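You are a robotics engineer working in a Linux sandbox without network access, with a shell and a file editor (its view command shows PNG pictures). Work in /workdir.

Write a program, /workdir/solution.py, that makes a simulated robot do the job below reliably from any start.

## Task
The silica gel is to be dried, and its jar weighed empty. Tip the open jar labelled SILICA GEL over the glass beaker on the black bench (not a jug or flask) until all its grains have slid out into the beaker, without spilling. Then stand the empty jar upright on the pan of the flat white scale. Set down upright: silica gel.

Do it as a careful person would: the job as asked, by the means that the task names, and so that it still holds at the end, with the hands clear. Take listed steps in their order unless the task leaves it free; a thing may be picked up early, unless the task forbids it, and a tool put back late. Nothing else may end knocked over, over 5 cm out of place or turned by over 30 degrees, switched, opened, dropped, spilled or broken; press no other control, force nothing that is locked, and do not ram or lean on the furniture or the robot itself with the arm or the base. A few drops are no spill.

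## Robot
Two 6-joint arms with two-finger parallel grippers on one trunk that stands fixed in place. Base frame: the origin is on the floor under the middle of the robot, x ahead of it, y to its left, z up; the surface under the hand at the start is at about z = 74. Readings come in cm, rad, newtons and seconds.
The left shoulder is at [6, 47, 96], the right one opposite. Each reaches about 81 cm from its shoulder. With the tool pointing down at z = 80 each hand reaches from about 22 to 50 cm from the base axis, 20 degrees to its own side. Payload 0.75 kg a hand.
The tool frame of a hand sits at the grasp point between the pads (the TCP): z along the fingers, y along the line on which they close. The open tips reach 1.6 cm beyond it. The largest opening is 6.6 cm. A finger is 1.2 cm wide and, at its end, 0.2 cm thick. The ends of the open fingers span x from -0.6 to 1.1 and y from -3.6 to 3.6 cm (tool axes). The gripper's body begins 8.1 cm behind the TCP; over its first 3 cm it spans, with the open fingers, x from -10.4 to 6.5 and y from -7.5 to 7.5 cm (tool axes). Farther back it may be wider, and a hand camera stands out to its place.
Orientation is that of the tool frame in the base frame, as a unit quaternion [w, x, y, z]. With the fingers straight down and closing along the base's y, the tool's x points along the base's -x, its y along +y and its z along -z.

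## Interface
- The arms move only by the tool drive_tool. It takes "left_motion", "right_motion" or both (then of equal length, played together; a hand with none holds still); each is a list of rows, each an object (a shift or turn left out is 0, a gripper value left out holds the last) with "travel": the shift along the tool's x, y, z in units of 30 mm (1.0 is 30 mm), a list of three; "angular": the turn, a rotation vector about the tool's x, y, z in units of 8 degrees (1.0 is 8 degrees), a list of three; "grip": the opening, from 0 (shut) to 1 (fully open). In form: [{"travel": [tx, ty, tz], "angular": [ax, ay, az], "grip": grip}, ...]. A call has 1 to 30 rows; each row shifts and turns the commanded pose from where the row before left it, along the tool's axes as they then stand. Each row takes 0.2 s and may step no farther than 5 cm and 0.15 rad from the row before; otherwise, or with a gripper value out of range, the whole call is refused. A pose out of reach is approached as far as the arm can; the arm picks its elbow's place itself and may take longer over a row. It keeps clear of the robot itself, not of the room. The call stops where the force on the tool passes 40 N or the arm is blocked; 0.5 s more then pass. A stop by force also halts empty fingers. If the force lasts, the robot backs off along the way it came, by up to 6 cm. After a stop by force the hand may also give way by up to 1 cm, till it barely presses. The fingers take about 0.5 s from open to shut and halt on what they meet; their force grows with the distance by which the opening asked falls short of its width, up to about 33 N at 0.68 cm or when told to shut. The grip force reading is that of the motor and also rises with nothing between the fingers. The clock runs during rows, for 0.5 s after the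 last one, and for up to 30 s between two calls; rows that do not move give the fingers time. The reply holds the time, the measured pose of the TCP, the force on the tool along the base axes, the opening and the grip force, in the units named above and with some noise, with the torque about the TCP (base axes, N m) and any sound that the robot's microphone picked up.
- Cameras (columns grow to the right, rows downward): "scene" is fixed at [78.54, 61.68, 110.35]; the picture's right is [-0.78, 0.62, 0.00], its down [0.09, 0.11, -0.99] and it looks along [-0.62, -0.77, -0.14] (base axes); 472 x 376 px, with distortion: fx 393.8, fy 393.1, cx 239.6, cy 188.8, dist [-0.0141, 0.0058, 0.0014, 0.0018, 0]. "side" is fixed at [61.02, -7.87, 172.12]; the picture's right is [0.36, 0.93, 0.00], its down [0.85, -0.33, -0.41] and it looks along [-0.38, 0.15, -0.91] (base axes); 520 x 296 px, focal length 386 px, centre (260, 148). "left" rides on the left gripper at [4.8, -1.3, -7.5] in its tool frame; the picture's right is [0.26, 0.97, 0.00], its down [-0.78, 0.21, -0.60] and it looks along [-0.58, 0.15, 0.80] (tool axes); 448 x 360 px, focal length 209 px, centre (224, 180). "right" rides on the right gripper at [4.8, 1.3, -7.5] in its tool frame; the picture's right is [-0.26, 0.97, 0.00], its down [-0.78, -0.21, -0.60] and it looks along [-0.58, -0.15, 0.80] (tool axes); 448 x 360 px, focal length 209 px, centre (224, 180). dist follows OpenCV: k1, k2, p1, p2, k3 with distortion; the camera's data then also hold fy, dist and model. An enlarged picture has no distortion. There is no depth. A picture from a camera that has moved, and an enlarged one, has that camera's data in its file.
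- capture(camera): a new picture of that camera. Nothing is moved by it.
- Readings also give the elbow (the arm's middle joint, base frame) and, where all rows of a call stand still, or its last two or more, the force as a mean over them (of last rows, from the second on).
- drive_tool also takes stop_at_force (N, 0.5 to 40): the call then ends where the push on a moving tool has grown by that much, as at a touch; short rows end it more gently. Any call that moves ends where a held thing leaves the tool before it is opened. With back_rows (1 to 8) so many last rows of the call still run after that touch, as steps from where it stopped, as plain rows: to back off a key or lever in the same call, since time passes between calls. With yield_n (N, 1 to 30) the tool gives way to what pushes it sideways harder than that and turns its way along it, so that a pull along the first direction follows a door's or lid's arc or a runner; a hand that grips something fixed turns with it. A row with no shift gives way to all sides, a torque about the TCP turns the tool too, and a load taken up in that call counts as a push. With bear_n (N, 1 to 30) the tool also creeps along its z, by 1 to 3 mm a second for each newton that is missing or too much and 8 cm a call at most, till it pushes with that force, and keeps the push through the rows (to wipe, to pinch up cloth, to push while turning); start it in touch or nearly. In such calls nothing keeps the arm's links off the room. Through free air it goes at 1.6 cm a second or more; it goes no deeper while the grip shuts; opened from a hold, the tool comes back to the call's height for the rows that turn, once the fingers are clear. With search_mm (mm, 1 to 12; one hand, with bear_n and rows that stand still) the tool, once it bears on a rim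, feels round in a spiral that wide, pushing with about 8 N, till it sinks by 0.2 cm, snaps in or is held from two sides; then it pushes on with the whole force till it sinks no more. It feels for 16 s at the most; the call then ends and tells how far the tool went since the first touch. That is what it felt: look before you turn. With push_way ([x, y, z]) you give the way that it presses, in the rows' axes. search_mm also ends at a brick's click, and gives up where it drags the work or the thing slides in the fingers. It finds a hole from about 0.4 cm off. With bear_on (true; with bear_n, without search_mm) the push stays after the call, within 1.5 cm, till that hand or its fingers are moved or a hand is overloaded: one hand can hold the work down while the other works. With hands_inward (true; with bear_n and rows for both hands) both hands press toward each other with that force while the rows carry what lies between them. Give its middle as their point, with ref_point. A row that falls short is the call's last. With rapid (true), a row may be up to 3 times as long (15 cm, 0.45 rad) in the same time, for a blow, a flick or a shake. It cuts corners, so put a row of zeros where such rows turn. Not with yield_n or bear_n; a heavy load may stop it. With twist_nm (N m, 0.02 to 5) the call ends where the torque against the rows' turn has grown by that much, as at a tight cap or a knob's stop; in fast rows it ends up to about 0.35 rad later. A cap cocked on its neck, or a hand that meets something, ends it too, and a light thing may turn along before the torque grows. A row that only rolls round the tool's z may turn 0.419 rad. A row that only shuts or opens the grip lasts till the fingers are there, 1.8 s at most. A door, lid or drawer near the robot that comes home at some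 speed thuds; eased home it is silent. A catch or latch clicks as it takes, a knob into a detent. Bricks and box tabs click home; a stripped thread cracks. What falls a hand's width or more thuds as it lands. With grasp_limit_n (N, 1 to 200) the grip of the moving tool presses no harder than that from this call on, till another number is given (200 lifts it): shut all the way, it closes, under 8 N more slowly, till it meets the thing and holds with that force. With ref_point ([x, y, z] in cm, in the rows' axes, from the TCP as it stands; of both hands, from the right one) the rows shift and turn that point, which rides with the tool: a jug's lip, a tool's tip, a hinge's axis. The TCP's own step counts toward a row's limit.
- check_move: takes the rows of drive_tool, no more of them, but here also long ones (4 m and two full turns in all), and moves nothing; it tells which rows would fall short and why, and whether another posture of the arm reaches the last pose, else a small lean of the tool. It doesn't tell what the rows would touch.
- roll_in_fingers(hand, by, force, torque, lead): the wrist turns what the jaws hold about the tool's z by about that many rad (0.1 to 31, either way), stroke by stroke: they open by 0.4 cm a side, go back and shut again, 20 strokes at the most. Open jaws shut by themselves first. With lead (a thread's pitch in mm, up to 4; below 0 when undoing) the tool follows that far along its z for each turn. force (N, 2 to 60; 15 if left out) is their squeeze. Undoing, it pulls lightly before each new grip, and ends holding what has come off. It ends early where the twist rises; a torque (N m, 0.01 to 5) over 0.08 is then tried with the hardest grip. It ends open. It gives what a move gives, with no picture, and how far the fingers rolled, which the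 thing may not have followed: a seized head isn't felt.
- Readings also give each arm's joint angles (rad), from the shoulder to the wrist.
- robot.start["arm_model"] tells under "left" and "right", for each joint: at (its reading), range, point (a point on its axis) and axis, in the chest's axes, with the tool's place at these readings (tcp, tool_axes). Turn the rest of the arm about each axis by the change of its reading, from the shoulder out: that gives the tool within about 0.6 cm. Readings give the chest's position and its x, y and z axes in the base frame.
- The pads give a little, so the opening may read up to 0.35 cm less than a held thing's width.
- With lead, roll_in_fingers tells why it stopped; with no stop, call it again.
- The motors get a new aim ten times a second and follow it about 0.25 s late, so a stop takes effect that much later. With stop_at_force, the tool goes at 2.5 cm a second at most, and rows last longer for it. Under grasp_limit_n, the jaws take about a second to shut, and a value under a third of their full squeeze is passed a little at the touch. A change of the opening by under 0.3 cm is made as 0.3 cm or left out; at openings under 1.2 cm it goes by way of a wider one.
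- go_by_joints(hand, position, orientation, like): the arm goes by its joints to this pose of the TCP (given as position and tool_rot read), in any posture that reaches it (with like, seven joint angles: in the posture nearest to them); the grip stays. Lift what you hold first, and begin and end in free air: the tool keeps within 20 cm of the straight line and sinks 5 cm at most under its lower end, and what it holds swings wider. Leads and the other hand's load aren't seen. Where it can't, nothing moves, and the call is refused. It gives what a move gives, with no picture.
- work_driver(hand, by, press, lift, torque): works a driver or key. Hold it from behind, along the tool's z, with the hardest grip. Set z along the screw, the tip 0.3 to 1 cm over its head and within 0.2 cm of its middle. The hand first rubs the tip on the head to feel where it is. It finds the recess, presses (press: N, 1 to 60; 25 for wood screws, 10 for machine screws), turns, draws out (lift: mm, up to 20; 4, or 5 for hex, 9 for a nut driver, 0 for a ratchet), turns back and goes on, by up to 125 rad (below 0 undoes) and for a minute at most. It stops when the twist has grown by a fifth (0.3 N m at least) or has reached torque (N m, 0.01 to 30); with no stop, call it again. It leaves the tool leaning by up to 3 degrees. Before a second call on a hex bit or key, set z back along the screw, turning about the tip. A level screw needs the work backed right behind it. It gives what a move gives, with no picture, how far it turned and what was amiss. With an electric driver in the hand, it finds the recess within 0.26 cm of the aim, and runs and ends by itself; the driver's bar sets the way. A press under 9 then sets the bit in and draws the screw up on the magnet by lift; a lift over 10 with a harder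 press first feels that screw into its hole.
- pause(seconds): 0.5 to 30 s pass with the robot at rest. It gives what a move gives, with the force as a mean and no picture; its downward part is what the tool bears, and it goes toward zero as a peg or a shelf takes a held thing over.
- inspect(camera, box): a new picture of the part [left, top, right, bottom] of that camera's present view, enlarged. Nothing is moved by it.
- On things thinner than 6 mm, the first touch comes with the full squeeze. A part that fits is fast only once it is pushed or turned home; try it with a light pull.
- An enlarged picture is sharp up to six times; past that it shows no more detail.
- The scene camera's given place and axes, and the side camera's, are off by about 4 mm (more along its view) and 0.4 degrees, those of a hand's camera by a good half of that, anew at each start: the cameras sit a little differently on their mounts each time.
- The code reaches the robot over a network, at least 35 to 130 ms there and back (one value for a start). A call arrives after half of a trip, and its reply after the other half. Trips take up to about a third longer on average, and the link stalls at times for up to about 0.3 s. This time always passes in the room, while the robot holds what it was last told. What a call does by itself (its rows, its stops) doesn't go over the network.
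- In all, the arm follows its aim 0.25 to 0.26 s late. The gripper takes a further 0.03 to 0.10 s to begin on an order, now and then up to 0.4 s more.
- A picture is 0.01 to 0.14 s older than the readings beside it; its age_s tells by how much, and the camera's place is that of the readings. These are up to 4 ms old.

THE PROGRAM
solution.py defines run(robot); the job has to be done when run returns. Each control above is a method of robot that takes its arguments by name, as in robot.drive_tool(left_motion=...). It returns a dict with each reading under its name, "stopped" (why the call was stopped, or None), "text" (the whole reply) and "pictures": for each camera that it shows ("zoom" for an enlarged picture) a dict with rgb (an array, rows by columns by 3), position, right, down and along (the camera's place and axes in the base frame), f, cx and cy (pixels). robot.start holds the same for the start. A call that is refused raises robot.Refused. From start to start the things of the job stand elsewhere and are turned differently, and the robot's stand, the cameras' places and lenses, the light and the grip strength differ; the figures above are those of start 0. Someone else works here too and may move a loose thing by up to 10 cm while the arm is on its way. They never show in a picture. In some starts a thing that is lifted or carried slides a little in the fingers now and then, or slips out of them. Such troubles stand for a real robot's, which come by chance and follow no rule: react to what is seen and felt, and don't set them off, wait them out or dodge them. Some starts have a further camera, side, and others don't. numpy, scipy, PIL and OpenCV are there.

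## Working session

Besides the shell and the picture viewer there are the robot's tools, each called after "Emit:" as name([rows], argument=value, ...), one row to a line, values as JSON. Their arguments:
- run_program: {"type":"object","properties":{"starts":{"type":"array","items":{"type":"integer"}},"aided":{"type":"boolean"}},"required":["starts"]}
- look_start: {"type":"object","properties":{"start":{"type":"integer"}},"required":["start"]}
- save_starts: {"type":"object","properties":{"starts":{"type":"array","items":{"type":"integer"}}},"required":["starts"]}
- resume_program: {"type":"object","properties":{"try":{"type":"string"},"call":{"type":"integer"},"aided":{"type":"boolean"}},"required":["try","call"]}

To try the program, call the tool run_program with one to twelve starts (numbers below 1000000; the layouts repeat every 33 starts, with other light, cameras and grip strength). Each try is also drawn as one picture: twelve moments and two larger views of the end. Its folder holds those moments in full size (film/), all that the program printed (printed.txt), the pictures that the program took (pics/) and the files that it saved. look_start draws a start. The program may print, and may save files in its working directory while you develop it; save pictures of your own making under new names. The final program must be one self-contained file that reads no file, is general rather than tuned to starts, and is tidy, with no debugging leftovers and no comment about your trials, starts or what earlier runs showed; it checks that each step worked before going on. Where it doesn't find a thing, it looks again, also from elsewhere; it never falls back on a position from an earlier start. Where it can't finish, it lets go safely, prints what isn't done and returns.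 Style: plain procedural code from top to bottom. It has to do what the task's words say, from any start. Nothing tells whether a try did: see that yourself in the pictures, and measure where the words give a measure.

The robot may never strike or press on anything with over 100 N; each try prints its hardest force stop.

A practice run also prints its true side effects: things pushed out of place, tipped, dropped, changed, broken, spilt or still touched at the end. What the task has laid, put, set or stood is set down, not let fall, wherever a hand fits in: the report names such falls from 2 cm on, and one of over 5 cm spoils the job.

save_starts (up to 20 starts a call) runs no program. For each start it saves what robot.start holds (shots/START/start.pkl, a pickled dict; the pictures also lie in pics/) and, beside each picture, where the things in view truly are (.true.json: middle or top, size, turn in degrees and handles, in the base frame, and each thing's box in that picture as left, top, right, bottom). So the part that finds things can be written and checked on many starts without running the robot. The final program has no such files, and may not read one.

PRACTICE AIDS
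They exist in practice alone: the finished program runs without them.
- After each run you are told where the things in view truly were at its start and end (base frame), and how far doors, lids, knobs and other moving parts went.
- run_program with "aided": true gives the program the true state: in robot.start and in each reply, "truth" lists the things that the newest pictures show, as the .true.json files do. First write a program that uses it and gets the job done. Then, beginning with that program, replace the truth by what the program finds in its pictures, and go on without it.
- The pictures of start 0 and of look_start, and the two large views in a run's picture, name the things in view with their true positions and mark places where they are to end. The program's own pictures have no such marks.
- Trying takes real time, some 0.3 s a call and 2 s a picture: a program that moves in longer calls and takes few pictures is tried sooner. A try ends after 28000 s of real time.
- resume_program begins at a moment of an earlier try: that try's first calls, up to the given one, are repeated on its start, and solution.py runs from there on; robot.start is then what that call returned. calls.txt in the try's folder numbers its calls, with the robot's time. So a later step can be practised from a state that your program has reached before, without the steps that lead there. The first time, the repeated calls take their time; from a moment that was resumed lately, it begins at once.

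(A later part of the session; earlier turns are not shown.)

```bash
cd /workdir && sed -n 420,820p solution.py
```

```text
            dx, dy = columns[:, None] + 0.5 - ends[:, 0], rows[:, None] + 0.5 - ends[:, 1]
            part = np.clip((dx * edge[:, 0] + dy * edge[:, 1]) / (edge ** 2).sum(1), 0, 1)
            gap = np.hypot(dx - part * edge[:, 0], dy - part * edge[:, 1]) - width
            drawn = 0
            for level in np.unique(strength):
                nearest = np.where(strength == level, gap, np.inf).argmin(1)
                near = gap[np.arange(len(gap)), nearest]
                drawn = np.maximum(drawn, level * (ndtr(-near / soft) - ndtr((-near - 2 * width[nearest]) / soft)))
            return (drawn - seen) * np.where(drawn > seen, open_view[rows, columns], 1)

        fit = least_squares(lambda x: np.r_[misfit(x) * 30 / np.sqrt(len(rows)), x[3:] / 0.12, (x[:3] - middle) / (0.45 * reach)],
                            fit, x_scale=[1, 1, 1, 0.2, 0.2, 0.2], max_nfev=12, ftol=1e-4).x
    return fit[:3], turned(fit[3:]) @ axis, 1 - (misfit(fit) ** 2).sum() / (seen ** 2).sum()


def edge_field(shot, scale, reach):
    """Two images that give, at twice its angle, how clearly each pixel lies on a line or an edge."""
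    grey = blurred(np.log(shot["rgb"].astype(np.float32).mean(2) + 25), 0.035 * scale)
    dy, dx = np.gradient(grey)
    xx, yy, xy = (blurred(image, max(1.0, reach * scale)) for image in (dx * dx, dy * dy, dx * dy))
    total = xx + yy + 3 * np.percentile(xx + yy, 35) + 1e-6
    return shot["unhidden"] * (xx - yy) / total, shot["unhidden"] * 2 * xy / total


def along_edges(shot, field, points):
    """For each point of closed curves, how well an edge in the picture runs along them (-1 to 1)."""
    pixels = project(shot, points)
    way = np.roll(pixels, -1, -2) - np.roll(pixels, 1, -2)
    dx, dy = way[..., 0], way[..., 1]
    return (sample(field[0], pixels) * (dy * dy - dx * dx) - sample(field[1], pixels) * 2 * dx * dy) / (dx * dx + dy * dy + 1e-9)


def rim_score(shot, field, points):
    """How well closed curves follow edges (up to 1); hidden stretches count against a curve only in part."""
    return along_edges(shot, field, points).mean(-1) / (0.35 + 0.65 * sample(shot["unhidden"], project(shot, points)).mean(-1))


def find_rim(shot, middle, axis, across, along, jar):
    """Middle and axis of the beaker's rim near an expected place, with how much of it shows (0 to 1)."""
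    scale = shot["f"] / depth(shot, middle)
    field = edge_field(shot, scale, 0.14)
    outline = circle(ZERO, RIM_RADIUS, axis, 36)
    start = best_candidate(candidates(shot, middle, axis, across, along),
                           lambda places: rim_score(shot, field, places[:, None] + outline)
                           - (np.linalg.norm(places[:, :2] - jar, axis=1) < 5.5))
    fit = np.r_[start, ZERO]
    grey = np.log(shot["rgb"].astype(np.float32).mean(2) + 25)
    for reach in (0.45, 0.3):
        scale = shot["f"] / max(depth(shot, fit[:3]), 3)
        pixels = project(shot, circle(fit[:3], RIM_RADIUS, turned(fit[3:]) @ axis, 144))
        normal = (np.roll(pixels, -1, 0) - np.roll(pixels, 1, 0)) @ [[0, 1], [-1, 0]]
        normal /= np.linalg.norm(normal, axis=1, keepdims=True) + 1e-9
        steps = np.linspace(-reach, reach, 25) * scale
        strip = sample(grey, pixels[:, None] + normal[:, None] * steps[:, None])
        strip = sum(np.roll(strip, k, 0) for k in range(-2, 3))
        energy = np.gradient(strip, axis=1) ** 2 * np.hanning(27)[1:-1] + 1e-9
        marks = pixels + normal * ((energy @ steps) / energy.sum(1))[:, None]
        weight = np.clip(along_edges(shot, field, circle(fit[:3], RIM_RADIUS, turned(fit[3:]) @ axis, 144)), 0.02, 1)

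        def misfit(x):
            off = ((project(shot, circle(x[:3], RIM_RADIUS, turned(x[3:]) @ axis, 144)) - marks) * normal).sum(1)
            return np.r_[off * weight / scale / 0.2, x[3:] / 0.04, (x[:3] - start) / (0.1 * depth(shot, start))]

        fit = least_squares(misfit, fit, x_scale=[1, 1, 1, 0.2, 0.2, 0.2], loss="soft_l1", f_scale=0.4, max_nfev=15).x
    axis = turned(fit[3:]) @ axis
    return fit[:3], axis, rim_score(shot, field, circle(fit[:3], RIM_RADIUS, axis, 144))


def grain_area(shots, foot, axis, aside):
    """The area in cm2 of fine pattern at the held jar's foot that two pictures of the hand's camera share.

    Grains stay with the jar while the room behind its glass shifts, and they have edges in all directions.
    """
    step, margin = 0.025, 16
    height, width = np.mgrid[-1.2:1.8:step, -2.8:2.8:step]
    pixels = project(shots[0], foot + height[..., None] * axis + width[..., None] * aside)
    inside = np.zeros(shots[0]["rgb"].shape[:2], np.float32)
    heap = np.vstack([circle(foot + level * axis, JAR_RADIUS - 0.6, axis) for level in (0.3, 1.4)])
    cv2.fillConvexPoly(inside, cv2.convexHull(project(shots[0], heap).astype(np.int32)), 1)
    first, second = (np.dstack(np.gradient(blurred(sample(np.log(shot["rgb"].astype(np.float32).mean(2) + 25), pixels), 1.5)))
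                     for shot in shots)
    first, second = (slope / np.maximum(1, np.linalg.norm(slope, axis=2, keepdims=True) / 0.015) for slope in (first, second))
    first = (first * sample(cv2.erode(inside, np.ones((15, 15)), borderValue=0), pixels)[..., None])[margin:-margin, margin:-margin]
    column, row = cv2.minMaxLoc(cv2.matchTemplate(second, first, cv2.TM_CCORR))[3]
    second = second[row:row + first.shape[0], column:column + first.shape[1]]
    shared = np.linalg.norm(first - second, axis=2) < 0.25 * np.linalg.norm(first + second, axis=2)
    dy, dx = shared * np.moveaxis(first + second, 2, 0) / 2
    xx, yy, xy = (blurred(image, 6) for image in (dx * dx, dy * dy, dx * dy))
    weakest = (xx + yy) / 2 - np.hypot((xx - yy) / 2, xy)
    return (weakest > 0.004 ** 2).sum() * step ** 2


# ---------------------------------------------------------------- the scale and what else lies on the bench

def white_from_above(shot, height):
    """The picture laid onto a level plane: 1 where it is white, 0 where dark, nan where it shows nothing of it."""
    grey = shot["rgb"].astype(np.float32).mean(2)
    white = np.where(shot["unhidden"] > 0, np.clip((grey / np.percentile(grey, 99) - 0.4) / 0.25, 0, 1), np.nan)
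    pixels = project(shot, np.dstack([*MAP, np.full_like(MAP[0], BENCH + height)]))
    return map_coordinates(white, [pixels[..., 1] - 0.5, pixels[..., 0] - 0.5], order=1, cval=np.nan)


def from_scale(x, y, middle, yaw):
    """How far places lie outside the scale's outline (below 0: inside), and how far along it."""
    along = (x - middle[0]) * np.cos(yaw) + (y - middle[1]) * np.sin(yaw)
    across = (y - middle[1]) * np.cos(yaw) - (x - middle[0]) * np.sin(yaw)
    a, b = abs(along) - SCALE_LENGTH / 2 + 2, abs(across) - SCALE_WIDTH / 2 + 2
    return np.hypot(np.maximum(a, 0), np.maximum(b, 0)) + np.minimum(np.maximum(a, b), 0) - 2, along


def mean_under(image, seen, weights):
    """For each place of the map, the weighted mean of what is seen round it."""
    total, share = (cv2.filter2D(layer.astype(np.float32), -1, weights / weights.sum(), borderType=cv2.BORDER_CONSTANT)
                    for layer in (image, seen))
    return total / (0.2 + 0.8 * share)


def find_scale(shots):
    """The scale as a white plate with dark round it: middle, yaw away from its display, fit (0 to 1), and
    a map of how white the bench is."""
    tops = np.array([white_from_above(shot, SCALE_HEIGHT) for shot in shots])
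    rounds = np.where(np.isnan(tops), np.nan, np.fmin(tops, [white_from_above(shot, 0) for shot in shots]))
    views = (~np.isnan(tops)).sum(0)
    top, beside = (np.nansum(maps, 0) / np.maximum(views, 1) for maps in (tops, rounds))
    x, y = np.mgrid[-16:16.1:MAP_STEP, -16:16.1:MAP_STEP]
    best = (-np.inf,)
    for yaw in rad(np.arange(-90, 90, 3)):
        out = from_scale(x, y, ZERO, yaw)[0]
        inner, outer = np.exp(-((out + 0.8) / 0.6) ** 2) + 0.15 * (out < -1), np.exp(-((out - 0.8) / 0.6) ** 2)
        score = mean_under(top, views > 0, inner) - mean_under(beside, views > 0, outer)
        score[MAP[0] > SCALE_FARTHEST] = -1
        k = score.argmax()
        best = max(best, (score.flat[k], MAP[0].flat[k], MAP[1].flat[k], yaw))
    fit, middle, yaw = best[0], np.array(best[1:3]), best[3]
    out, along = from_scale(*MAP, middle, yaw)
    dark = (1 - np.nan_to_num(tops).max(0)) * (views > 0) * (out < -1.5)
    return middle, yaw + np.pi * (dark[along > 6].sum() > dark[along < -6].sum()), fit, top


def locate_scale(world, cameras):
    """Find the scale anew. Gives a map of how white the bench is, or None if no scale shows."""
    shots = [shot for shot in (look(world, name, above((36, -8), 0), 36) for name in cameras) if shot]
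    if not shots:
        return None
    middle, yaw, fit, white = find_scale(shots)
    if fit < 0.4:
        return None
    if "scale" in world and np.cos(yaw - world["scale"][1]) < 0:
        yaw -= np.pi
    world["scale"] = middle, yaw
    return white


def map_bench(world, cameras):
    """Find the scale, and take whatever else is white for something in the way."""
    white = locate_scale(world, cameras)
    if white is None:
        return False
    clutter = (white > 0.6) & (from_scale(*MAP, *world["scale"])[0] > 1.5)
    for thing in ("jar", "beaker"):
        place = world["state"][SLOT[thing]]
        clutter &= np.hypot(MAP[0] - place[0], MAP[1] - place[1]) > 4.6
    world["room"] = MAP_STEP * distance_transform_edt(~cv2.erode(clutter.astype(np.uint8), np.ones((2, 2))).astype(bool))
    return True


def pan_middle(world):
    middle, yaw = world["scale"]
    return middle + PAN_SHIFT * np.array([np.cos(yaw), np.sin(yaw)])


def floor_at(world, place):
    """Height over the bench of what a thing stands on there."""
    return SCALE_HEIGHT if "scale" in world and from_scale(*place[:2], *world["scale"])[0] < 0 else 0.0


def clearance(world, points):
    """The least distance of these points from the bench, the robot's platform and the things."""
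    x, y, height = points[:, 0], points[:, 1], points[:, 2] - BENCH
    room = map_coordinates(world["room"], [(x - MAP[0][0, 0]) / MAP_STEP, (y - MAP[1][0, 0]) / MAP_STEP], order=1, mode="nearest")
    blocks = [(x - PLATFORM_EDGE, PLATFORM_TOP - BENCH), (from_scale(x, y, *world["scale"])[0] - 1.0, SCALE_HEIGHT), (room, CLUTTER_HEIGHT),
              (np.linalg.norm(points[:, :2] - world["state"][SLOT["beaker"]], axis=1) - RIM_RADIUS - 0.8, RIM_HEIGHT + 0.4)]
    return min(height.min(), *(np.hypot(np.maximum(beside, 0), np.maximum(height - top, 0)).min() for beside, top in blocks))


def hand_clearance(world, arm, joints):
    place, axes = pose(arm, joints)
    return clearance(world, place + HAND_POINTS @ axes.T)


# ---------------------------------------------------------------- keeping track of the things

def make_world(robot):
    state = np.zeros(len(FIRST_SPREAD))
    world = {"robot": robot, "state": state, "spread": np.diag(FIRST_SPREAD ** 2), "holder": None, "found": set(),
             "misses": {}, "pours": 0, "empty": False,
             "arms": {hand: {"hand": hand, "offset": state[SLOT[hand]], "way": np.ones(6), "practised": False,
                             "lag": np.array([JOINT_FRICTION - JOINT_SAG, -JOINT_FRICTION - JOINT_SAG])} for hand in HANDS}}
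    read(world, robot.start)
    for arm in world["arms"].values():
        arm["aim"] = arm["joints"]
    pictures = robot.start["pictures"]
    world["cameras"] = [name for name in ("side", "scene", "right", "left") if name in pictures]
    world["first shots"] = {name: as_shot(world, name, pictures[name]) for name in world["cameras"]}
    return world


def others(world, arm):
    return [name for name in world["cameras"] if name != arm["hand"]]


def in_hand(world):
    """The held jar in tool axes: the middle of its ring, its axis and its pitch."""
    x, y, z, pitch, lean = world["state"][SLOT["held"]]
    return np.array([x, y, z]), unit(np.array([-np.cos(pitch), lean, -np.sin(pitch)])), pitch


def place_of(world, thing):
    """The middle of the foot of the standing jar or beaker."""
    place = world["state"][SLOT[thing]]
    return above(place, floor_at(world, place) if thing == "jar" else 0)


def expected(world, thing):
    """Middle and axis of the circle by which the thing is known."""
    if thing == "held":
        (place, axes), (ring, axis, _) = pose(world["holder"]), in_hand(world)
        return place + axes @ ring, axes @ axis
    return place_of(world, thing) + UP * (RIM_HEIGHT if thing == "beaker" else RING_HEIGHT), UP


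def in_camera(world, shot, thing):
    shot, (middle, axis) = placed(world, shot), expected(world, thing)
    return (middle - shot["place"]) @ shot["axes"], axis @ shot["axes"]


def slopes(world, function):
    """A function's value at the present estimate, and its derivatives by each estimated number."""
    value, columns = function(), []
    for k in range(len(world["state"])):
        world["state"][k] += 1e-5
        columns.append((function() - value) / 1e-5)
        world["state"][k] -= 1e-5
    return value, np.array(columns).T


def misfit_of(world, sighting):
    """By how many of its own standard errors a sighting differs from the estimate."""
    (middle, axis), seen = in_camera(world, sighting["shot"], sighting["thing"]), sighting["middle"]
    far = np.linalg.norm(seen)
    aside = 0.1 + 0.003 * far if sighting["shot"]["camera"] in HANDS else 0.05 + 0.0012 * far
    if sighting["thing"] == "beaker":
        away, lean, rough = 0.1 + 0.025 * far, 0.1, 1 + 10 * max(0.0, 0.7 - sighting["fit"])
    else:
        away, lean, rough = max(0.45, 0.12 + 0.012 * far), 0.07 if far < 14 else 0.045, 1 + 8 * max(0.0, 0.88 - sighting["fit"])
    return np.r_[(unit(middle) * far - seen) / aside, (np.linalg.norm(middle) - far) / away, (axis - sighting["axis"]) / lean] / rough


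def surprise(world, sighting):
    error, slope = slopes(world, lambda: misfit_of(world, sighting))
    return error @ np.linalg.solve(slope @ world["spread"] @ slope.T + np.eye(len(error)), error)


def take_in(world, sighting):
    """One update of an iterated Kalman filter."""
    state, spread, before = world["state"], world["spread"], world["state"].copy()
    for _ in range(2):
        error, slope = slopes(world, lambda: misfit_of(world, sighting))
        gain = spread @ slope.T @ np.linalg.inv(slope @ spread @ slope.T + np.eye(len(error)))
        state[:] = before - gain @ (error + slope @ (before - state))
    spread -= gain @ slope @ spread
    spread[:] = (spread + spread.T) / 2


def loosen(world, thing, values):
    """Set a thing's place, and forget how well it was known. A held jar may slide along its axis most of all."""
    slot = SLOT[thing]
    world["state"][slot] = values
    world["spread"][slot], world["spread"][:, slot] = 0, 0
    world["spread"][slot, slot] = np.diag(FIRST_SPREAD[slot] ** 2)
    if thing == "held":
        slide = np.r_[2 * in_hand(world)[1], 0, 0]
        world["spread"][slot, slot] += np.outer(slide, slide)


def sight(world, name, thing, least_reach=2.5):
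    """Look for the thing round its expected place with one camera."""
    view, (middle, axis) = whole_view(world, name), expected(world, thing)
    slope = view["axes"] @ slopes(world, lambda: in_camera(world, view, thing)[0])[1]
    doubt, flat = slope @ world["spread"] @ slope.T, np.eye(3) - np.outer(axis, axis)
    across = max(least_reach, min(10.0, 1.5 + 2.2 * np.sqrt(np.linalg.eigvalsh(flat @ doubt @ flat)[-1])))
    along = min(6.0, 0.2 + 2.2 * np.sqrt(axis @ doubt @ axis))
    shot = look(world, name, middle, across + 3, axis, max(1.5, 0.7 * along))
    if shot is None:
        return None
    if thing == "beaker":
        jar = world["state"][SLOT["jar"]] if "jar" in world["found"] else np.full(2, np.inf)
        found = find_rim(shot, middle, axis, across, along, jar)
    else:
        found = find_ring(shot, middle, axis, across, along)
    if found is None or found[2] < (0.5 if thing == "beaker" else 0.65) or found[1] @ axis < 0.85:
        return None
    return {"shot": shot, "thing": thing, "fit": found[2], "place": found[0],
            "middle": (found[0] - shot["place"]) @ shot["axes"], "axis": found[1] @ shot["axes"]}


def observe(world, thing, cameras):
    """Look at the thing where it should be, and improve all estimates. Gives the summed fit of the views
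    that agree, which is over 1 only for two views or more, and 0 if the thing isn't there."""
    sightings = [sighting for sighting in (sight(world, name, thing) for name in cameras) if sighting]
    for sighting in sightings:
        sighting["surprise"] = surprise(world, sighting)
    support = 0.0
    if sum(s["fit"] * np.sign(SURPRISE - s["surprise"]) for s in sightings) > 0:
        for sighting in sorted(sightings, key=lambda s: s["surprise"] - 20 * s["fit"]):
            if surprise(world, sighting) < SURPRISE:
                take_in(world, sighting)
                support += sighting["fit"]
    return support


def best_guess(world, thing, guesses, cameras, least, enough):
    """Try guesses at the thing's place. The one that most views agree on wins, if their summed fit is over least."""
    before = best = (least, world["state"].copy(), world["spread"].copy())
    for guess in guesses:
        loosen(world, thing, guess)
        support = observe(world, thing, cameras)
        if support > best[0]:
            best = (support, world["state"].copy(), world["spread"].copy())
        world["state"][:], world["spread"][:] = before[1:]
        if best[0] > enough:
            break
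    world["state"][:], world["spread"][:] = best[1:]
    return best is not before


def glimpses(world, thing, patches, cameras):
    """Places on these patches of the bench where a single camera seems to see the thing."""
    for patch in patches:
        for name in cameras:
            loosen(world, thing, patch)
            sighting = sight(world, name, thing, PATCH_RADIUS)
            if sighting:
                yield sighting["place"][:2]


def locate(world, thing, cameras):
    """Confirm where the jar or the beaker stands, or search round its last place and, with empty hands, all over
    the bench. A new place takes two views, or one clear view of a jar that was seen before."""
    if thing in world["found"] and observe(world, thing, cameras) > 0:
        return True
    last = [world["state"][SLOT[thing]].copy()] if world["state"][SLOT[thing]].any() else []
    guesses = glimpses(world, thing, last + ([] if world["holder"] else PATCHES), cameras)
    if not best_guess(world, thing, guesses, cameras, 0.85 if thing == "jar" and last else 1.0, 1.6):
        return False
    world["found"].add(thing)
    return True


def beaker_stays(world, cameras, stage):
    """Whether the beaker is still where it was. If it doesn't show, the step is to be begun anew with a better
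    look; a beaker that then again doesn't show at that stage and place is merely hidden."""
    before = place_of(world, "beaker")
    if locate(world, "beaker", cameras):
        return np.linalg.norm(place_of(world, "beaker") - before) < MOVED
    last_miss, world["misses"][stage] = world["misses"].get(stage, np.inf), before
    return np.linalg.norm(before - last_miss) < MOVED


def measure_hold(world):
    """Find how the jar sits in the hand: much as before, or slid down to its neck and tilted."""
    ring, axis, pitch = in_hand(world)
    slid = [np.r_[ring - (ring @ axis + 0.5) * axis, pitch + turn, 0] for turn in (0.35, 0, -0.35)]
    return best_guess(world, "held", [world["state"][SLOT["held"]].copy()] + slid, world["cameras"], 0.8, 0.9)


# ---------------------------------------------------------------- planning

def foot_at_grip(pitch):
    """Where the jar's foot is in tool axes after a grip at this pitch."""
    return GRIP_HEIGHT * np.array([np.cos(pitch), 0, np.sin(pitch)])


def foot_in_hand(world):
    ring, axis, _ = in_hand(world)
    return ring - RING_HEIGHT * axis


def foot_place(world):
    ring, axis = expected(world, "held")
    return ring - RING_HEIGHT * axis


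def on_the_way(arm, way, back, up):
    """The posture with the jar's foot, real or to be, that far behind and above the way's end."""
    yaw = heading_to(arm["hand"], way["place"]) + way["swerve"]
    target = way["place"] + up * UP - back * np.array([np.cos(yaw), np.sin(yaw), 0])
    return posture(arm, target, way["pitch"] + way["lean"], 0, way["swerve"], way["foot"])


def best_way(world, arm, place, pitch, foot, placing=False):
```

```bash
cd /workdir && sed -n 820,1215p solution.py
```

```text
def best_way(world, arm, place, pitch, foot, placing=False):
    """The way to a jar standing at this place that keeps the hand clearest of everything, or None.

    For placing, the jar may lean a little, and the arm needs reach to spare to press it down.
    """
    best = None
    for lean in LEANS if placing else [0.0]:
        for swerve in (0, -15, 15, -25, 25, -35, -45, -55, -65, -80):
            way = {"place": place, "pitch": pitch, "foot": foot, "lean": lean, "swerve": SIDE[arm["hand"]] * rad(swerve)}
            path = [on_the_way(arm, way, *point) for point in WAY_IN]
            if any(joints is None for joints in path) or (placing and on_the_way(arm, way, -0.5, -2.5) is None):
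                continue
            room = min(hand_clearance(world, arm, joints) for joints in path)
            way["merit"] = min(room, 1.7) - 0.003 * abs(swerve) - 6 * abs(lean)
            if room > 0.5 and (best is None or way["merit"] > best["merit"]):
                best = way
    return best


def way_to_pan(world, arm, pitch, foot):
    """The way to a place on the pan, as near to its middle as the arm allows, or None."""
    middle = above(pan_middle(world), SCALE_HEIGHT)
    for short in (0.0, 1.2, 2.4):
        place = middle + short * unit((SHOULDER[arm["hand"]] - middle) * [1, 1, 0])
        way = best_way(world, arm, place, pitch, foot, placing=True)
        if way and way["merit"] > 0.2 * (2.4 - short):
            return way
    return None


def full_roll(arm):
    return min(rad(167), JOINT_HIGH[5] - 0.02 + arm["offset"][5])


def pour_posture(world, arm, ring, axis, part, lift=0.0):
    """The posture at this part (0 to 1) of the turn from upright to fully tipped, or None, and the jar's tilt in it.

    The lowest point of the mouth stays just short of the beaker's middle, as low as the hand allows.
    """
    pitch = np.arctan2(-axis[2], -axis[0])
    last = np.clip(np.pi - POUR_TILT - pitch - rad(2), rad(-8), rad(10))
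    pitch, roll = pitch + (last - pitch) * part ** 2, SIDE[arm["hand"]] * full_roll(arm) * part
    beaker = place_of(world, "beaker")
    axes = tool_axes(heading_to(arm["hand"], beaker), pitch, roll)
    upright = axes @ axis
    ahead = unit(upright * [1, 1, 0] + 0.05 * SIDE[arm["hand"]] * axes[:, 1] * [1, 1, 0] * (part < 0.3))
    tilt = np.arccos(upright[2])
    lip = ring + (JAR_HEIGHT - RING_HEIGHT) * axis + MOUTH_RADIUS * (ahead * upright[2] - UP * np.sin(tilt)) @ axes
    height = RIM_HEIGHT + np.interp(tilt, rad([0, 50, 90, 105, 118]), [13, 10, 4.2, 3.2, 2.0]) + lift
    for more in (0, 0.5, 1.0, 1.5, 2.0, 2.5):
        joints = posture(arm, beaker + (height + more) * UP - 1.2 * ahead, pitch, roll, 0, lip)
        if joints is None or hand_clearance(world, arm, joints) > 0.7:
            return joints, tilt
    return None, tilt


def pour_ease(world, arm, ring, axis):
    """0 if this arm can't pour with this grip, else up to 1, and less where its elbow is nearly straight."""
    steps = [pour_posture(world, arm, ring, axis, part) for part in (0, 0.3, 0.6, 0.8, 1)]
    if any(joints is None for joints, _ in steps) or steps[-1][1] < POUR_TILT - rad(8):
        return 0.0
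    return np.interp(min(joints[2] for joints, _ in steps), [0.45, 1.0], [0.3, 1.0])


def ease_after_grip(world, arm, pitch):
    foot = foot_at_grip(pitch)
    return pour_ease(world, arm, foot - RING_HEIGHT * unit(foot), -unit(foot))


def choose_grip(world, place):
    """The hand and the way to take the jar at this place, best such that it can do all that is left, or None."""
    best = None
    for arm in world["arms"].values():
        for pitch in GRIP_PITCHES:
            way = best_way(world, arm, place, pitch, foot_at_grip(pitch))
            if way is None:
                continue
            places = way_to_pan(world, arm, pitch, way["foot"]) is not None
            ease = float(places) if world["empty"] else ease_after_grip(world, arm, pitch)
            way.update(arm=arm, useful=ease > 0)
            way["merit"] += 1.2 * way["useful"] + 2.2 * ease + 0.6 * places + 0.3 * arm["practised"] - 1.5 * pitch
            if best is None or way["merit"] > best["merit"]:
                best = way
    return best


def way_to_bench(world, arm):
    """The way to a free place where the jar can be gripped well, or None: where it came from, or else near."""
    places = sorted((above((x, y), 0) for x in range(36, 53, 4) for y in range(-10, 23, 4)),
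                    key=lambda place: np.linalg.norm(place - pose(arm)[0]))
    best = (-np.inf, None)
    for place in [world["way back"]["place"]] + places:
        if clearance(world, circle(place + 1.7 * UP, JAR_RADIUS + 1.5, count=16)) < 1.5:
            continue
        way = best_way(world, arm, place, in_hand(world)[2], foot_in_hand(world), placing=True)
        grip = way and choose_grip(world, place)
        if grip and grip["merit"] + way["merit"] > best[0]:
            best = (grip["merit"] + way["merit"], way)
        if best[0] > 5.2:
            break
    return best[1]


# ---------------------------------------------------------------- the steps of the job

def view_from(world, arm, place, height, back, pitch, roll):
    """Take a hand to where its camera looks down on a place."""
    toward = unit((above(place, 0) - SHOULDER[arm["hand"]]) * [1, 1, 0])
    for more in (0, 5, 10, 15):
        joints = posture(arm, above(place, height) - (back + more) * toward, pitch, roll)
        if joints is not None:
            return swing(world, arm, joints)
    return False


def survey(world):
    """Find jar, beaker and scale, from further places if one of them doesn't show."""
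    cameras = world["cameras"]
    for turn in range(1 + len(PATCHES)):
        for arm in world["arms"].values():
            park(world, arm)
        if turn:
            arm = world["arms"]["right" if PATCHES[turn - 1][1] < 0 else "left"]
            view_from(world, arm, PATCHES[turn - 1], 36, 16, rad(22), SIDE[arm["hand"]] * rad(160))
        if locate(world, "jar", cameras) and locate(world, "beaker", cameras) and map_bench(world, cameras):
            return True
    return False


def follow(world, arm, way, points):
    """Glide through those of these points of a way that are in reach."""
    return glide(world, arm, [on_the_way(arm, way, *point) for point in points], 1.2)


def still_held(world, arm):
    """Whether the jar is in the fingers. If it isn't, the hand gets clear of it."""
    if world["holder"] and arm["gap"] < 3.5:
        print("The jar has slipped out of the fingers.")
        loosen(world, "jar", expected(world, "held")[0][:2])
        world["holder"] = None
        rise(world, arm)
        set_grip(world, arm, 1)
    return world["holder"] is not None


def held_well(world, arm):
    """Measure how the jar sits in the hand. Tells whether the fingers are on its straight part, near its widest."""
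    if not still_held(world, arm) or not measure_hold(world):
        return False
    ring, axis, _ = in_hand(world)
    return arm["gap"] > 5.2 and 1.9 < ring @ axis < 6.0 and np.linalg.norm(ring - (ring @ axis) * axis) < 2.0


def reach_in(world, arm, way):
    """Bring the open fingers round the jar. Backs out if it or the beaker has moved, or the hand meets something."""
    planned = way["place"]
    if not swing(world, arm, on_the_way(arm, way, *WAY_IN[0])):
        return False
    for k in range(1, len(WAY_IN)):
        joints = on_the_way(arm, way, *WAY_IN[k])
        fine = joints is not None and settle(world, arm, joints, 1.5 if k < 3 else 0.8) < 0.8
        if fine and k < 3:
            fine = (observe(world, "jar", world["cameras"]) > 0 and np.linalg.norm(place_of(world, "jar") - planned) < MOVED
                    and beaker_stays(world, others(world, arm), "pick"))
        if not fine:
            follow(world, arm, way, WAY_IN[k - 1::-1])
            return False
        way["place"] = place_of(world, "jar")
    return True


def pick(world, arm):
    """Grip the jar from the side and lift it. Tells whether it is held well; one that sits badly is put back."""
    cameras = world["cameras"]
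    for other in world["arms"].values():
        if other is not arm:
            park(world, other)
    # Close views from two postures show how the joints are off, before the hand goes near anything.
    if not arm["practised"]:
        view_from(world, arm, place_of(world, "beaker"), 25, 7, rad(22), SIDE[arm["hand"]] * rad(160))
        observe(world, "jar", cameras)
        observe(world, "beaker", cameras)
        arm["practised"] = True
    view_from(world, arm, place_of(world, "jar"), 21, 11, rad(55), 0)
    if not (locate(world, "jar", cameras) and beaker_stays(world, cameras, "pick")):
        return False
    way = choose_grip(world, place_of(world, "jar"))
    if way is None or way["arm"] is not arm or not reach_in(world, arm, way):
        return False
    set_grip(world, arm, 0)
    if not 5.2 < arm["gap"] < 6.25:
        set_grip(world, arm, 1)
        follow(world, arm, way, WAY_IN[-2::-1])
        return False
    place, axes = pose(arm)
    ring, axis = (expected(world, "jar")[0] - place) @ axes, UP @ axes
    world["holder"], world["way back"] = arm, way
    world["found"].discard("jar")
    loosen(world, "held", [ring[0], 0, ring[2], np.arctan2(-axis[2], -axis[0]), 0])
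    lifted = follow(world, arm, way, [(0, 3), (0, 9), WAY_IN[0]])
    if held_well(world, arm) and lifted:
        return True
    if world["holder"]:
        print("The jar sits badly in the fingers and is put back.")
        set_down(world, arm, best_way(world, arm, way["place"], in_hand(world)[2], foot_in_hand(world), placing=True) or way)
    return False


def tip_to(world, arm, tilt, turn, lift=0.0):
    """Turn the jar about its lip to this tilt, or as near to it as the wrist goes. Tells whether it got there."""
    ring, axis, _ = in_hand(world)
    parts = np.linspace(0, 1, 21)
    first = np.clip((arm["joints"][5] + arm["offset"][5]) / full_roll(arm), 0, 1)
    last = np.interp(tilt, np.maximum.accumulate([pour_posture(world, arm, ring, axis, part)[1] for part in parts]), parts)
    path = [pour_posture(world, arm, ring, axis, part, lift)[0] for part in np.linspace(first, last, 4 + int(10 * abs(last - first)))]
    through = glide(world, arm, path, 1.2, turn)
    return still_held(world, arm) and through


def hover(world, arm):
    """Hold the jar upright, high over the beaker. Gives that posture, or None."""
    for _ in range(3):
        joints = pour_posture(world, arm, *in_hand(world)[:2], 0, 2.5)[0]
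        if joints is None or not pour_ease(world, arm, *in_hand(world)[:2]):
            return None
        arrived = swing(world, arm, joints)
        if not held_well(world, arm):
            return None
        if arrived and beaker_stays(world, world["cameras"], "hover"):
            return joints
        glide(world, arm, [joints - [0.25, 0.12, 0, 0, 0, 0]])
        if not (held_well(world, arm) and locate(world, "beaker", world["cameras"])):
            return None
    return None


def pour(world, arm):
    """Tip the jar over the beaker. Tells whether it was held steeply enough for all grains to slide out."""
    # No grain leaves a jar that is about level, so the aim is checked there.
    for tilt, turn in ((92, 0.1), (110, 0.035)):
        if not (tip_to(world, arm, rad(tilt), turn) and held_well(world, arm) and beaker_stays(world, world["cameras"], "pour")
                and pour_ease(world, arm, *in_hand(world)[:2])):
            return False
    if not tip_to(world, arm, rad(130), 0.035):
        return False
    measure_hold(world)
    if not tip_to(world, arm, np.pi, 0.035):
        return False
    steepest = np.arccos(expected(world, "held")[1][2])
    for tilt in (steepest - rad(6), np.pi) * 2:
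        if not tip_to(world, arm, tilt, 0.1):
            return False
    read(world, world["robot"].pause(seconds=1.5))
    return steepest > rad(145)


def grains_show(world, arm):
    """Whether the hand's camera sees grains at the foot of the upright jar."""
    foot, axis, aside = foot_place(world), expected(world, "held")[1], pose(arm)[1][:, 1]
    first = look(world, arm["hand"], foot + 0.7 * axis, 4.0, axis)
    if first is None:
        return False
    glide(world, arm, [arm["joints"] - [0.12, 0, 0, 0, 0, 0]])
    second = zoom(world, arm["hand"], first["box"], foot)
    return grain_area([first, second], foot, axis, aside) > 0.5


def empty_jar(world, arm):
    """Pour until no grains show in the jar, as long as grip and reach allow. The jar ends upright."""
    for _ in range(4):
        upright = hover(world, arm)
        if upright is None:
            return
        tipped = pour(world, arm)
        world["pours"] += tipped
        for _ in range(3):
            if not still_held(world, arm) or tip_to(world, arm, 0.0, 0.12, 2.5) and glide(world, arm, [upright], 1.2, 0.12):
                break
        sits_well = held_well(world, arm)
        world["empty"] = tipped and world["holder"] is not None and not grains_show(world, arm)
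        if world["empty"] or world["pours"] >= MOST_POURS or not sits_well:
            return


def let_go(world, arm, way):
    """Open the fingers round the standing jar and leave by the way in."""
    place, axes = pose(arm)
    way = dict(way, place=place + axes @ way["foot"])
    loosen(world, "jar", foot_place(world)[:2])
    follow(world, arm, way, [(0, -0.1)])
    set_grip(world, arm, 1)
    world["holder"] = None
    world["found"].add("jar")
    follow(world, arm, way, WAY_IN[-2::-1])


def set_down(world, arm, way):
    """Lower the jar till it stands, and let go. Where that can't be done, it is lifted again."""
    floor, measured, stops = way["place"][2], False, 0
    for step, up in enumerate(np.arange(min(9.0, foot_place(world)[2] - floor + 1.5), -3.1, -0.75)):
        way = dict(way, pitch=in_hand(world)[2], foot=foot_in_hand(world))
        joints, last = on_the_way(arm, way, 0, up), on_the_way(arm, way, 0, 0)
        if joints is None and measured and foot_place(world)[2] < floor + 0.5:
            let_go(world, arm, way)
            return
        if joints is None or last is None or hand_clearance(world, arm, last) < 0.2:
            break
        through = glide(world, arm, [joints], 0.5 if step else 1.2, learn=up > 6.5)
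        if not still_held(world, arm):
            return
        # The soft arm stays behind its command once the jar bears on something.
        short, stops = (pose(arm)[0] - pose(arm, joints)[0])[2], stops + (not through)
        touches = short > 0.7 or not through
        bears = (short > 1.8 or (short > 1.0 and arm["upthrust"] > 20)) if through else stops > 1
        if (touches or step % 4 == 0) and foot_place(world)[2] > floor + 0.9:
            measured = measure_hold(world)
        height = foot_place(world)[2] - floor
        if (touches and height < 0.9) or (bears and (height < 2.7 or not measured)):
            let_go(world, arm, way)
            return
        if bears:
            break
    follow(world, arm, way, [(0, 9), WAY_IN[0]])


def put_away(world, arm):
    """Stand the emptied jar on the pan; where it isn't empty or this grip won't do, stand it on the bench."""
    for attempt in range(5):
        safe_height = BENCH + (13 if held_well(world, arm) else 17)
        for _ in range(2):
            if still_held(world, arm) and foot_place(world)[2] < safe_height:
                rise(world, arm)
        if not still_held(world, arm):
            return
        way = way_to_pan(world, arm, in_hand(world)[2], foot_in_hand(world)) if world["empty"] and attempt < 4 else None
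        way = way or way_to_bench(world, arm)
        if way is None:
            return
        scale, pan = world["scale"], pan_middle(world)
        arrived = swing(world, arm, on_the_way(arm, way, *WAY_IN[0]))
        if not still_held(world, arm):
            return
        locate_scale(world, others(world, arm))
        if arrived and beaker_stays(world, others(world, arm), "put away") and np.linalg.norm(pan_middle(world) - pan) < 2.0:
            world["scale"] = scale
            set_down(world, arm, way)


def on_pan(world):
    return np.linalg.norm(place_of(world, "jar")[:2] - pan_middle(world)) < 3.6


def do_job(world):
    """Work in rounds, each of which starts from what is seen. Gives what stood in the way, or None when done."""
    doubt = None
    for _ in range(MOST_ROUNDS):
        if world["holder"] is None:
            if not survey(world):
                return "jar, beaker and scale were not all found"
            if world["empty"] and on_pan(world):
                return doubt
            grip = choose_grip(world, place_of(world, "jar"))
            if grip is None:
                return "no hand gets at the jar"
            if not world["empty"] and not any(ease_after_grip(world, arm, GRIP_PITCHES[0]) for arm in world["arms"].values()):
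                return "no hand can pour over the beaker"
            if pick(world, grip["arm"]) and not world["empty"]:
                empty_jar(world, grip["arm"])
        if not world["empty"] and world["pours"] >= MOST_POURS:
            world["empty"], doubt = True, "something still shows in the jar, though it was fully tipped %d times" % MOST_POURS
        if world["holder"]:
            put_away(world, world["holder"])
    return "the jar was handled too often"


def run(robot):
    world = make_world(robot)
    try:
        obstacle = do_job(world)
    except robot.Refused as why:
        obstacle = "a call was refused (%s)" % why
    arm = world["holder"]
    if arm:
        way = way_to_bench(world, arm) or world["way back"]
        swing(world, arm, on_the_way(arm, way, *WAY_IN[0]))
        set_down(world, arm, way)
    if obstacle is None:
        print("Done: the gel is poured and the jar stands on the scale.")
    else:
        print("Not done, as %s. The gel is %spoured; the jar is %son the scale."
              % (obstacle, "" if world["pours"] else "not ", "" if world["empty"] and on_pan(world) else "not "))
```

```bash
cd /workdir && cp -r src src_v26 && cp solution.py /tmp/sol_before.py && awk 'length>120 {print FNR": "length": "$0}' solution.py
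```

```text
228: 122:         reply = world["robot"].go_by_joints(hand=arm["hand"], position=place.tolist(), like=np.insert(aim, 2, 0).tolist(),
267: 131:         (read_place, read_axes), (true_place, true_axes) = forward(name, shot["joints"]), pose(world["arms"][name], shot["joints"])
307: 138:             parts += [place + (CUBE * [x1 - x0, 2 * w, z1 - z0] + [x0 + x1, 0, z0 + z1]) / 2 @ axes.T for x0, x1, w, z0, z1 in HAND_BOXES]
308: 141:             parts += [np.vstack([end + 3.2 * CUBE, arm["elbow"] + 3.2 * CUBE]) for end in (place - HAND_LENGTH * axes[:, 2], SHOULDER[hand])]
312: 125:                                 in ((-0.3, JAR_RADIUS), (RING_HEIGHT - 0.8, JAR_RADIUS), (JAR_HEIGHT + 0.3, MOUTH_RADIUS))]))
430: 130:         fit = least_squares(lambda x: np.r_[misfit(x) * 30 / np.sqrt(len(rows)), x[3:] / 0.12, (x[:3] - middle) / (0.45 * reach)],
449: 129:     return (sample(field[0], pixels) * (dy * dy - dx * dx) - sample(field[1], pixels) * 2 * dx * dy) / (dx * dx + dy * dy + 1e-9)
454: 127:     return along_edges(shot, field, points).mean(-1) / (0.35 + 0.65 * sample(shot["unhidden"], project(shot, points)).mean(-1))
499: 126:     first, second = (np.dstack(np.gradient(blurred(sample(np.log(shot["rgb"].astype(np.float32).mean(2) + 25), pixels), 1.5)))
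501: 126:     first, second = (slope / np.maximum(1, np.linalg.norm(slope, axis=2, keepdims=True) / 0.015) for slope in (first, second))
502: 132:     first = (first * sample(cv2.erode(inside, np.ones((15, 15)), borderValue=0), pixels)[..., None])[margin:-margin, margin:-margin]
582: 121:     world["room"] = MAP_STEP * distance_transform_edt(~cv2.erode(clutter.astype(np.uint8), np.ones((2, 2))).astype(bool))
599: 130:     room = map_coordinates(world["room"], [(x - MAP[0][0, 0]) / MAP_STEP, (y - MAP[1][0, 0]) / MAP_STEP], order=1, mode="nearest")
600: 140:     blocks = [(x - PLATFORM_EDGE, PLATFORM_TOP - BENCH), (from_scale(x, y, *world["scale"])[0] - 1.0, SCALE_HEIGHT), (room, CLUTTER_HEIGHT),
601: 124:               (np.linalg.norm(points[:, :2] - world["state"][SLOT["beaker"]], axis=1) - RIM_RADIUS - 0.8, RIM_HEIGHT + 0.4)]
602: 125:     return min(height.min(), *(np.hypot(np.maximum(beside, 0), np.maximum(height - top, 0)).min() for beside, top in blocks))
617: 124:                              "lag": np.array([JOINT_FRICTION - JOINT_SAG, -JOINT_FRICTION - JOINT_SAG])} for hand in HANDS}}
674: 128:         away, lean, rough = max(0.45, 0.12 + 0.012 * far), 0.07 if far < 14 else 0.045, 1 + 8 * max(0.0, 0.88 - sighting["fit"])
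675: 134:     return np.r_[(unit(middle) * far - seen) / aside, (np.linalg.norm(middle) - far) / away, (axis - sighting["axis"]) / lean] / rough
828: 121:             way = {"place": place, "pitch": pitch, "foot": foot, "lean": lean, "swerve": SIDE[arm["hand"]] * rad(swerve)}
982: 124:             fine = (observe(world, "jar", world["cameras"]) > 0 and np.linalg.norm(place_of(world, "jar") - planned) < MOVED
1024: 125:         set_down(world, arm, best_way(world, arm, way["place"], in_hand(world)[2], foot_in_hand(world), placing=True) or way)
1033: 123:     last = np.interp(tilt, np.maximum.accumulate([pour_posture(world, arm, ring, axis, part)[1] for part in parts]), parts)
1034: 134:     path = [pour_posture(world, arm, ring, axis, part, lift)[0] for part in np.linspace(first, last, 4 + int(10 * abs(last - first)))]
1060: 127:         if not (tip_to(world, arm, rad(tilt), turn) and held_well(world, arm) and beaker_stays(world, world["cameras"], "pour")
1096: 124:             if not still_held(world, arm) or tip_to(world, arm, 0.0, 0.12, 2.5) and glide(world, arm, [upright], 1.2, 0.12):
1163: 125:         if arrived and beaker_stays(world, others(world, arm), "put away") and np.linalg.norm(pan_middle(world) - pan) < 2.0:
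1184: 126:             if not world["empty"] and not any(ease_after_grip(world, arm, GRIP_PITCHES[0]) for arm in world["arms"].values()):
1189: 126:             world["empty"], doubt = True, "something still shows in the jar, though it was fully tipped %d times" % MOST_POURS
```

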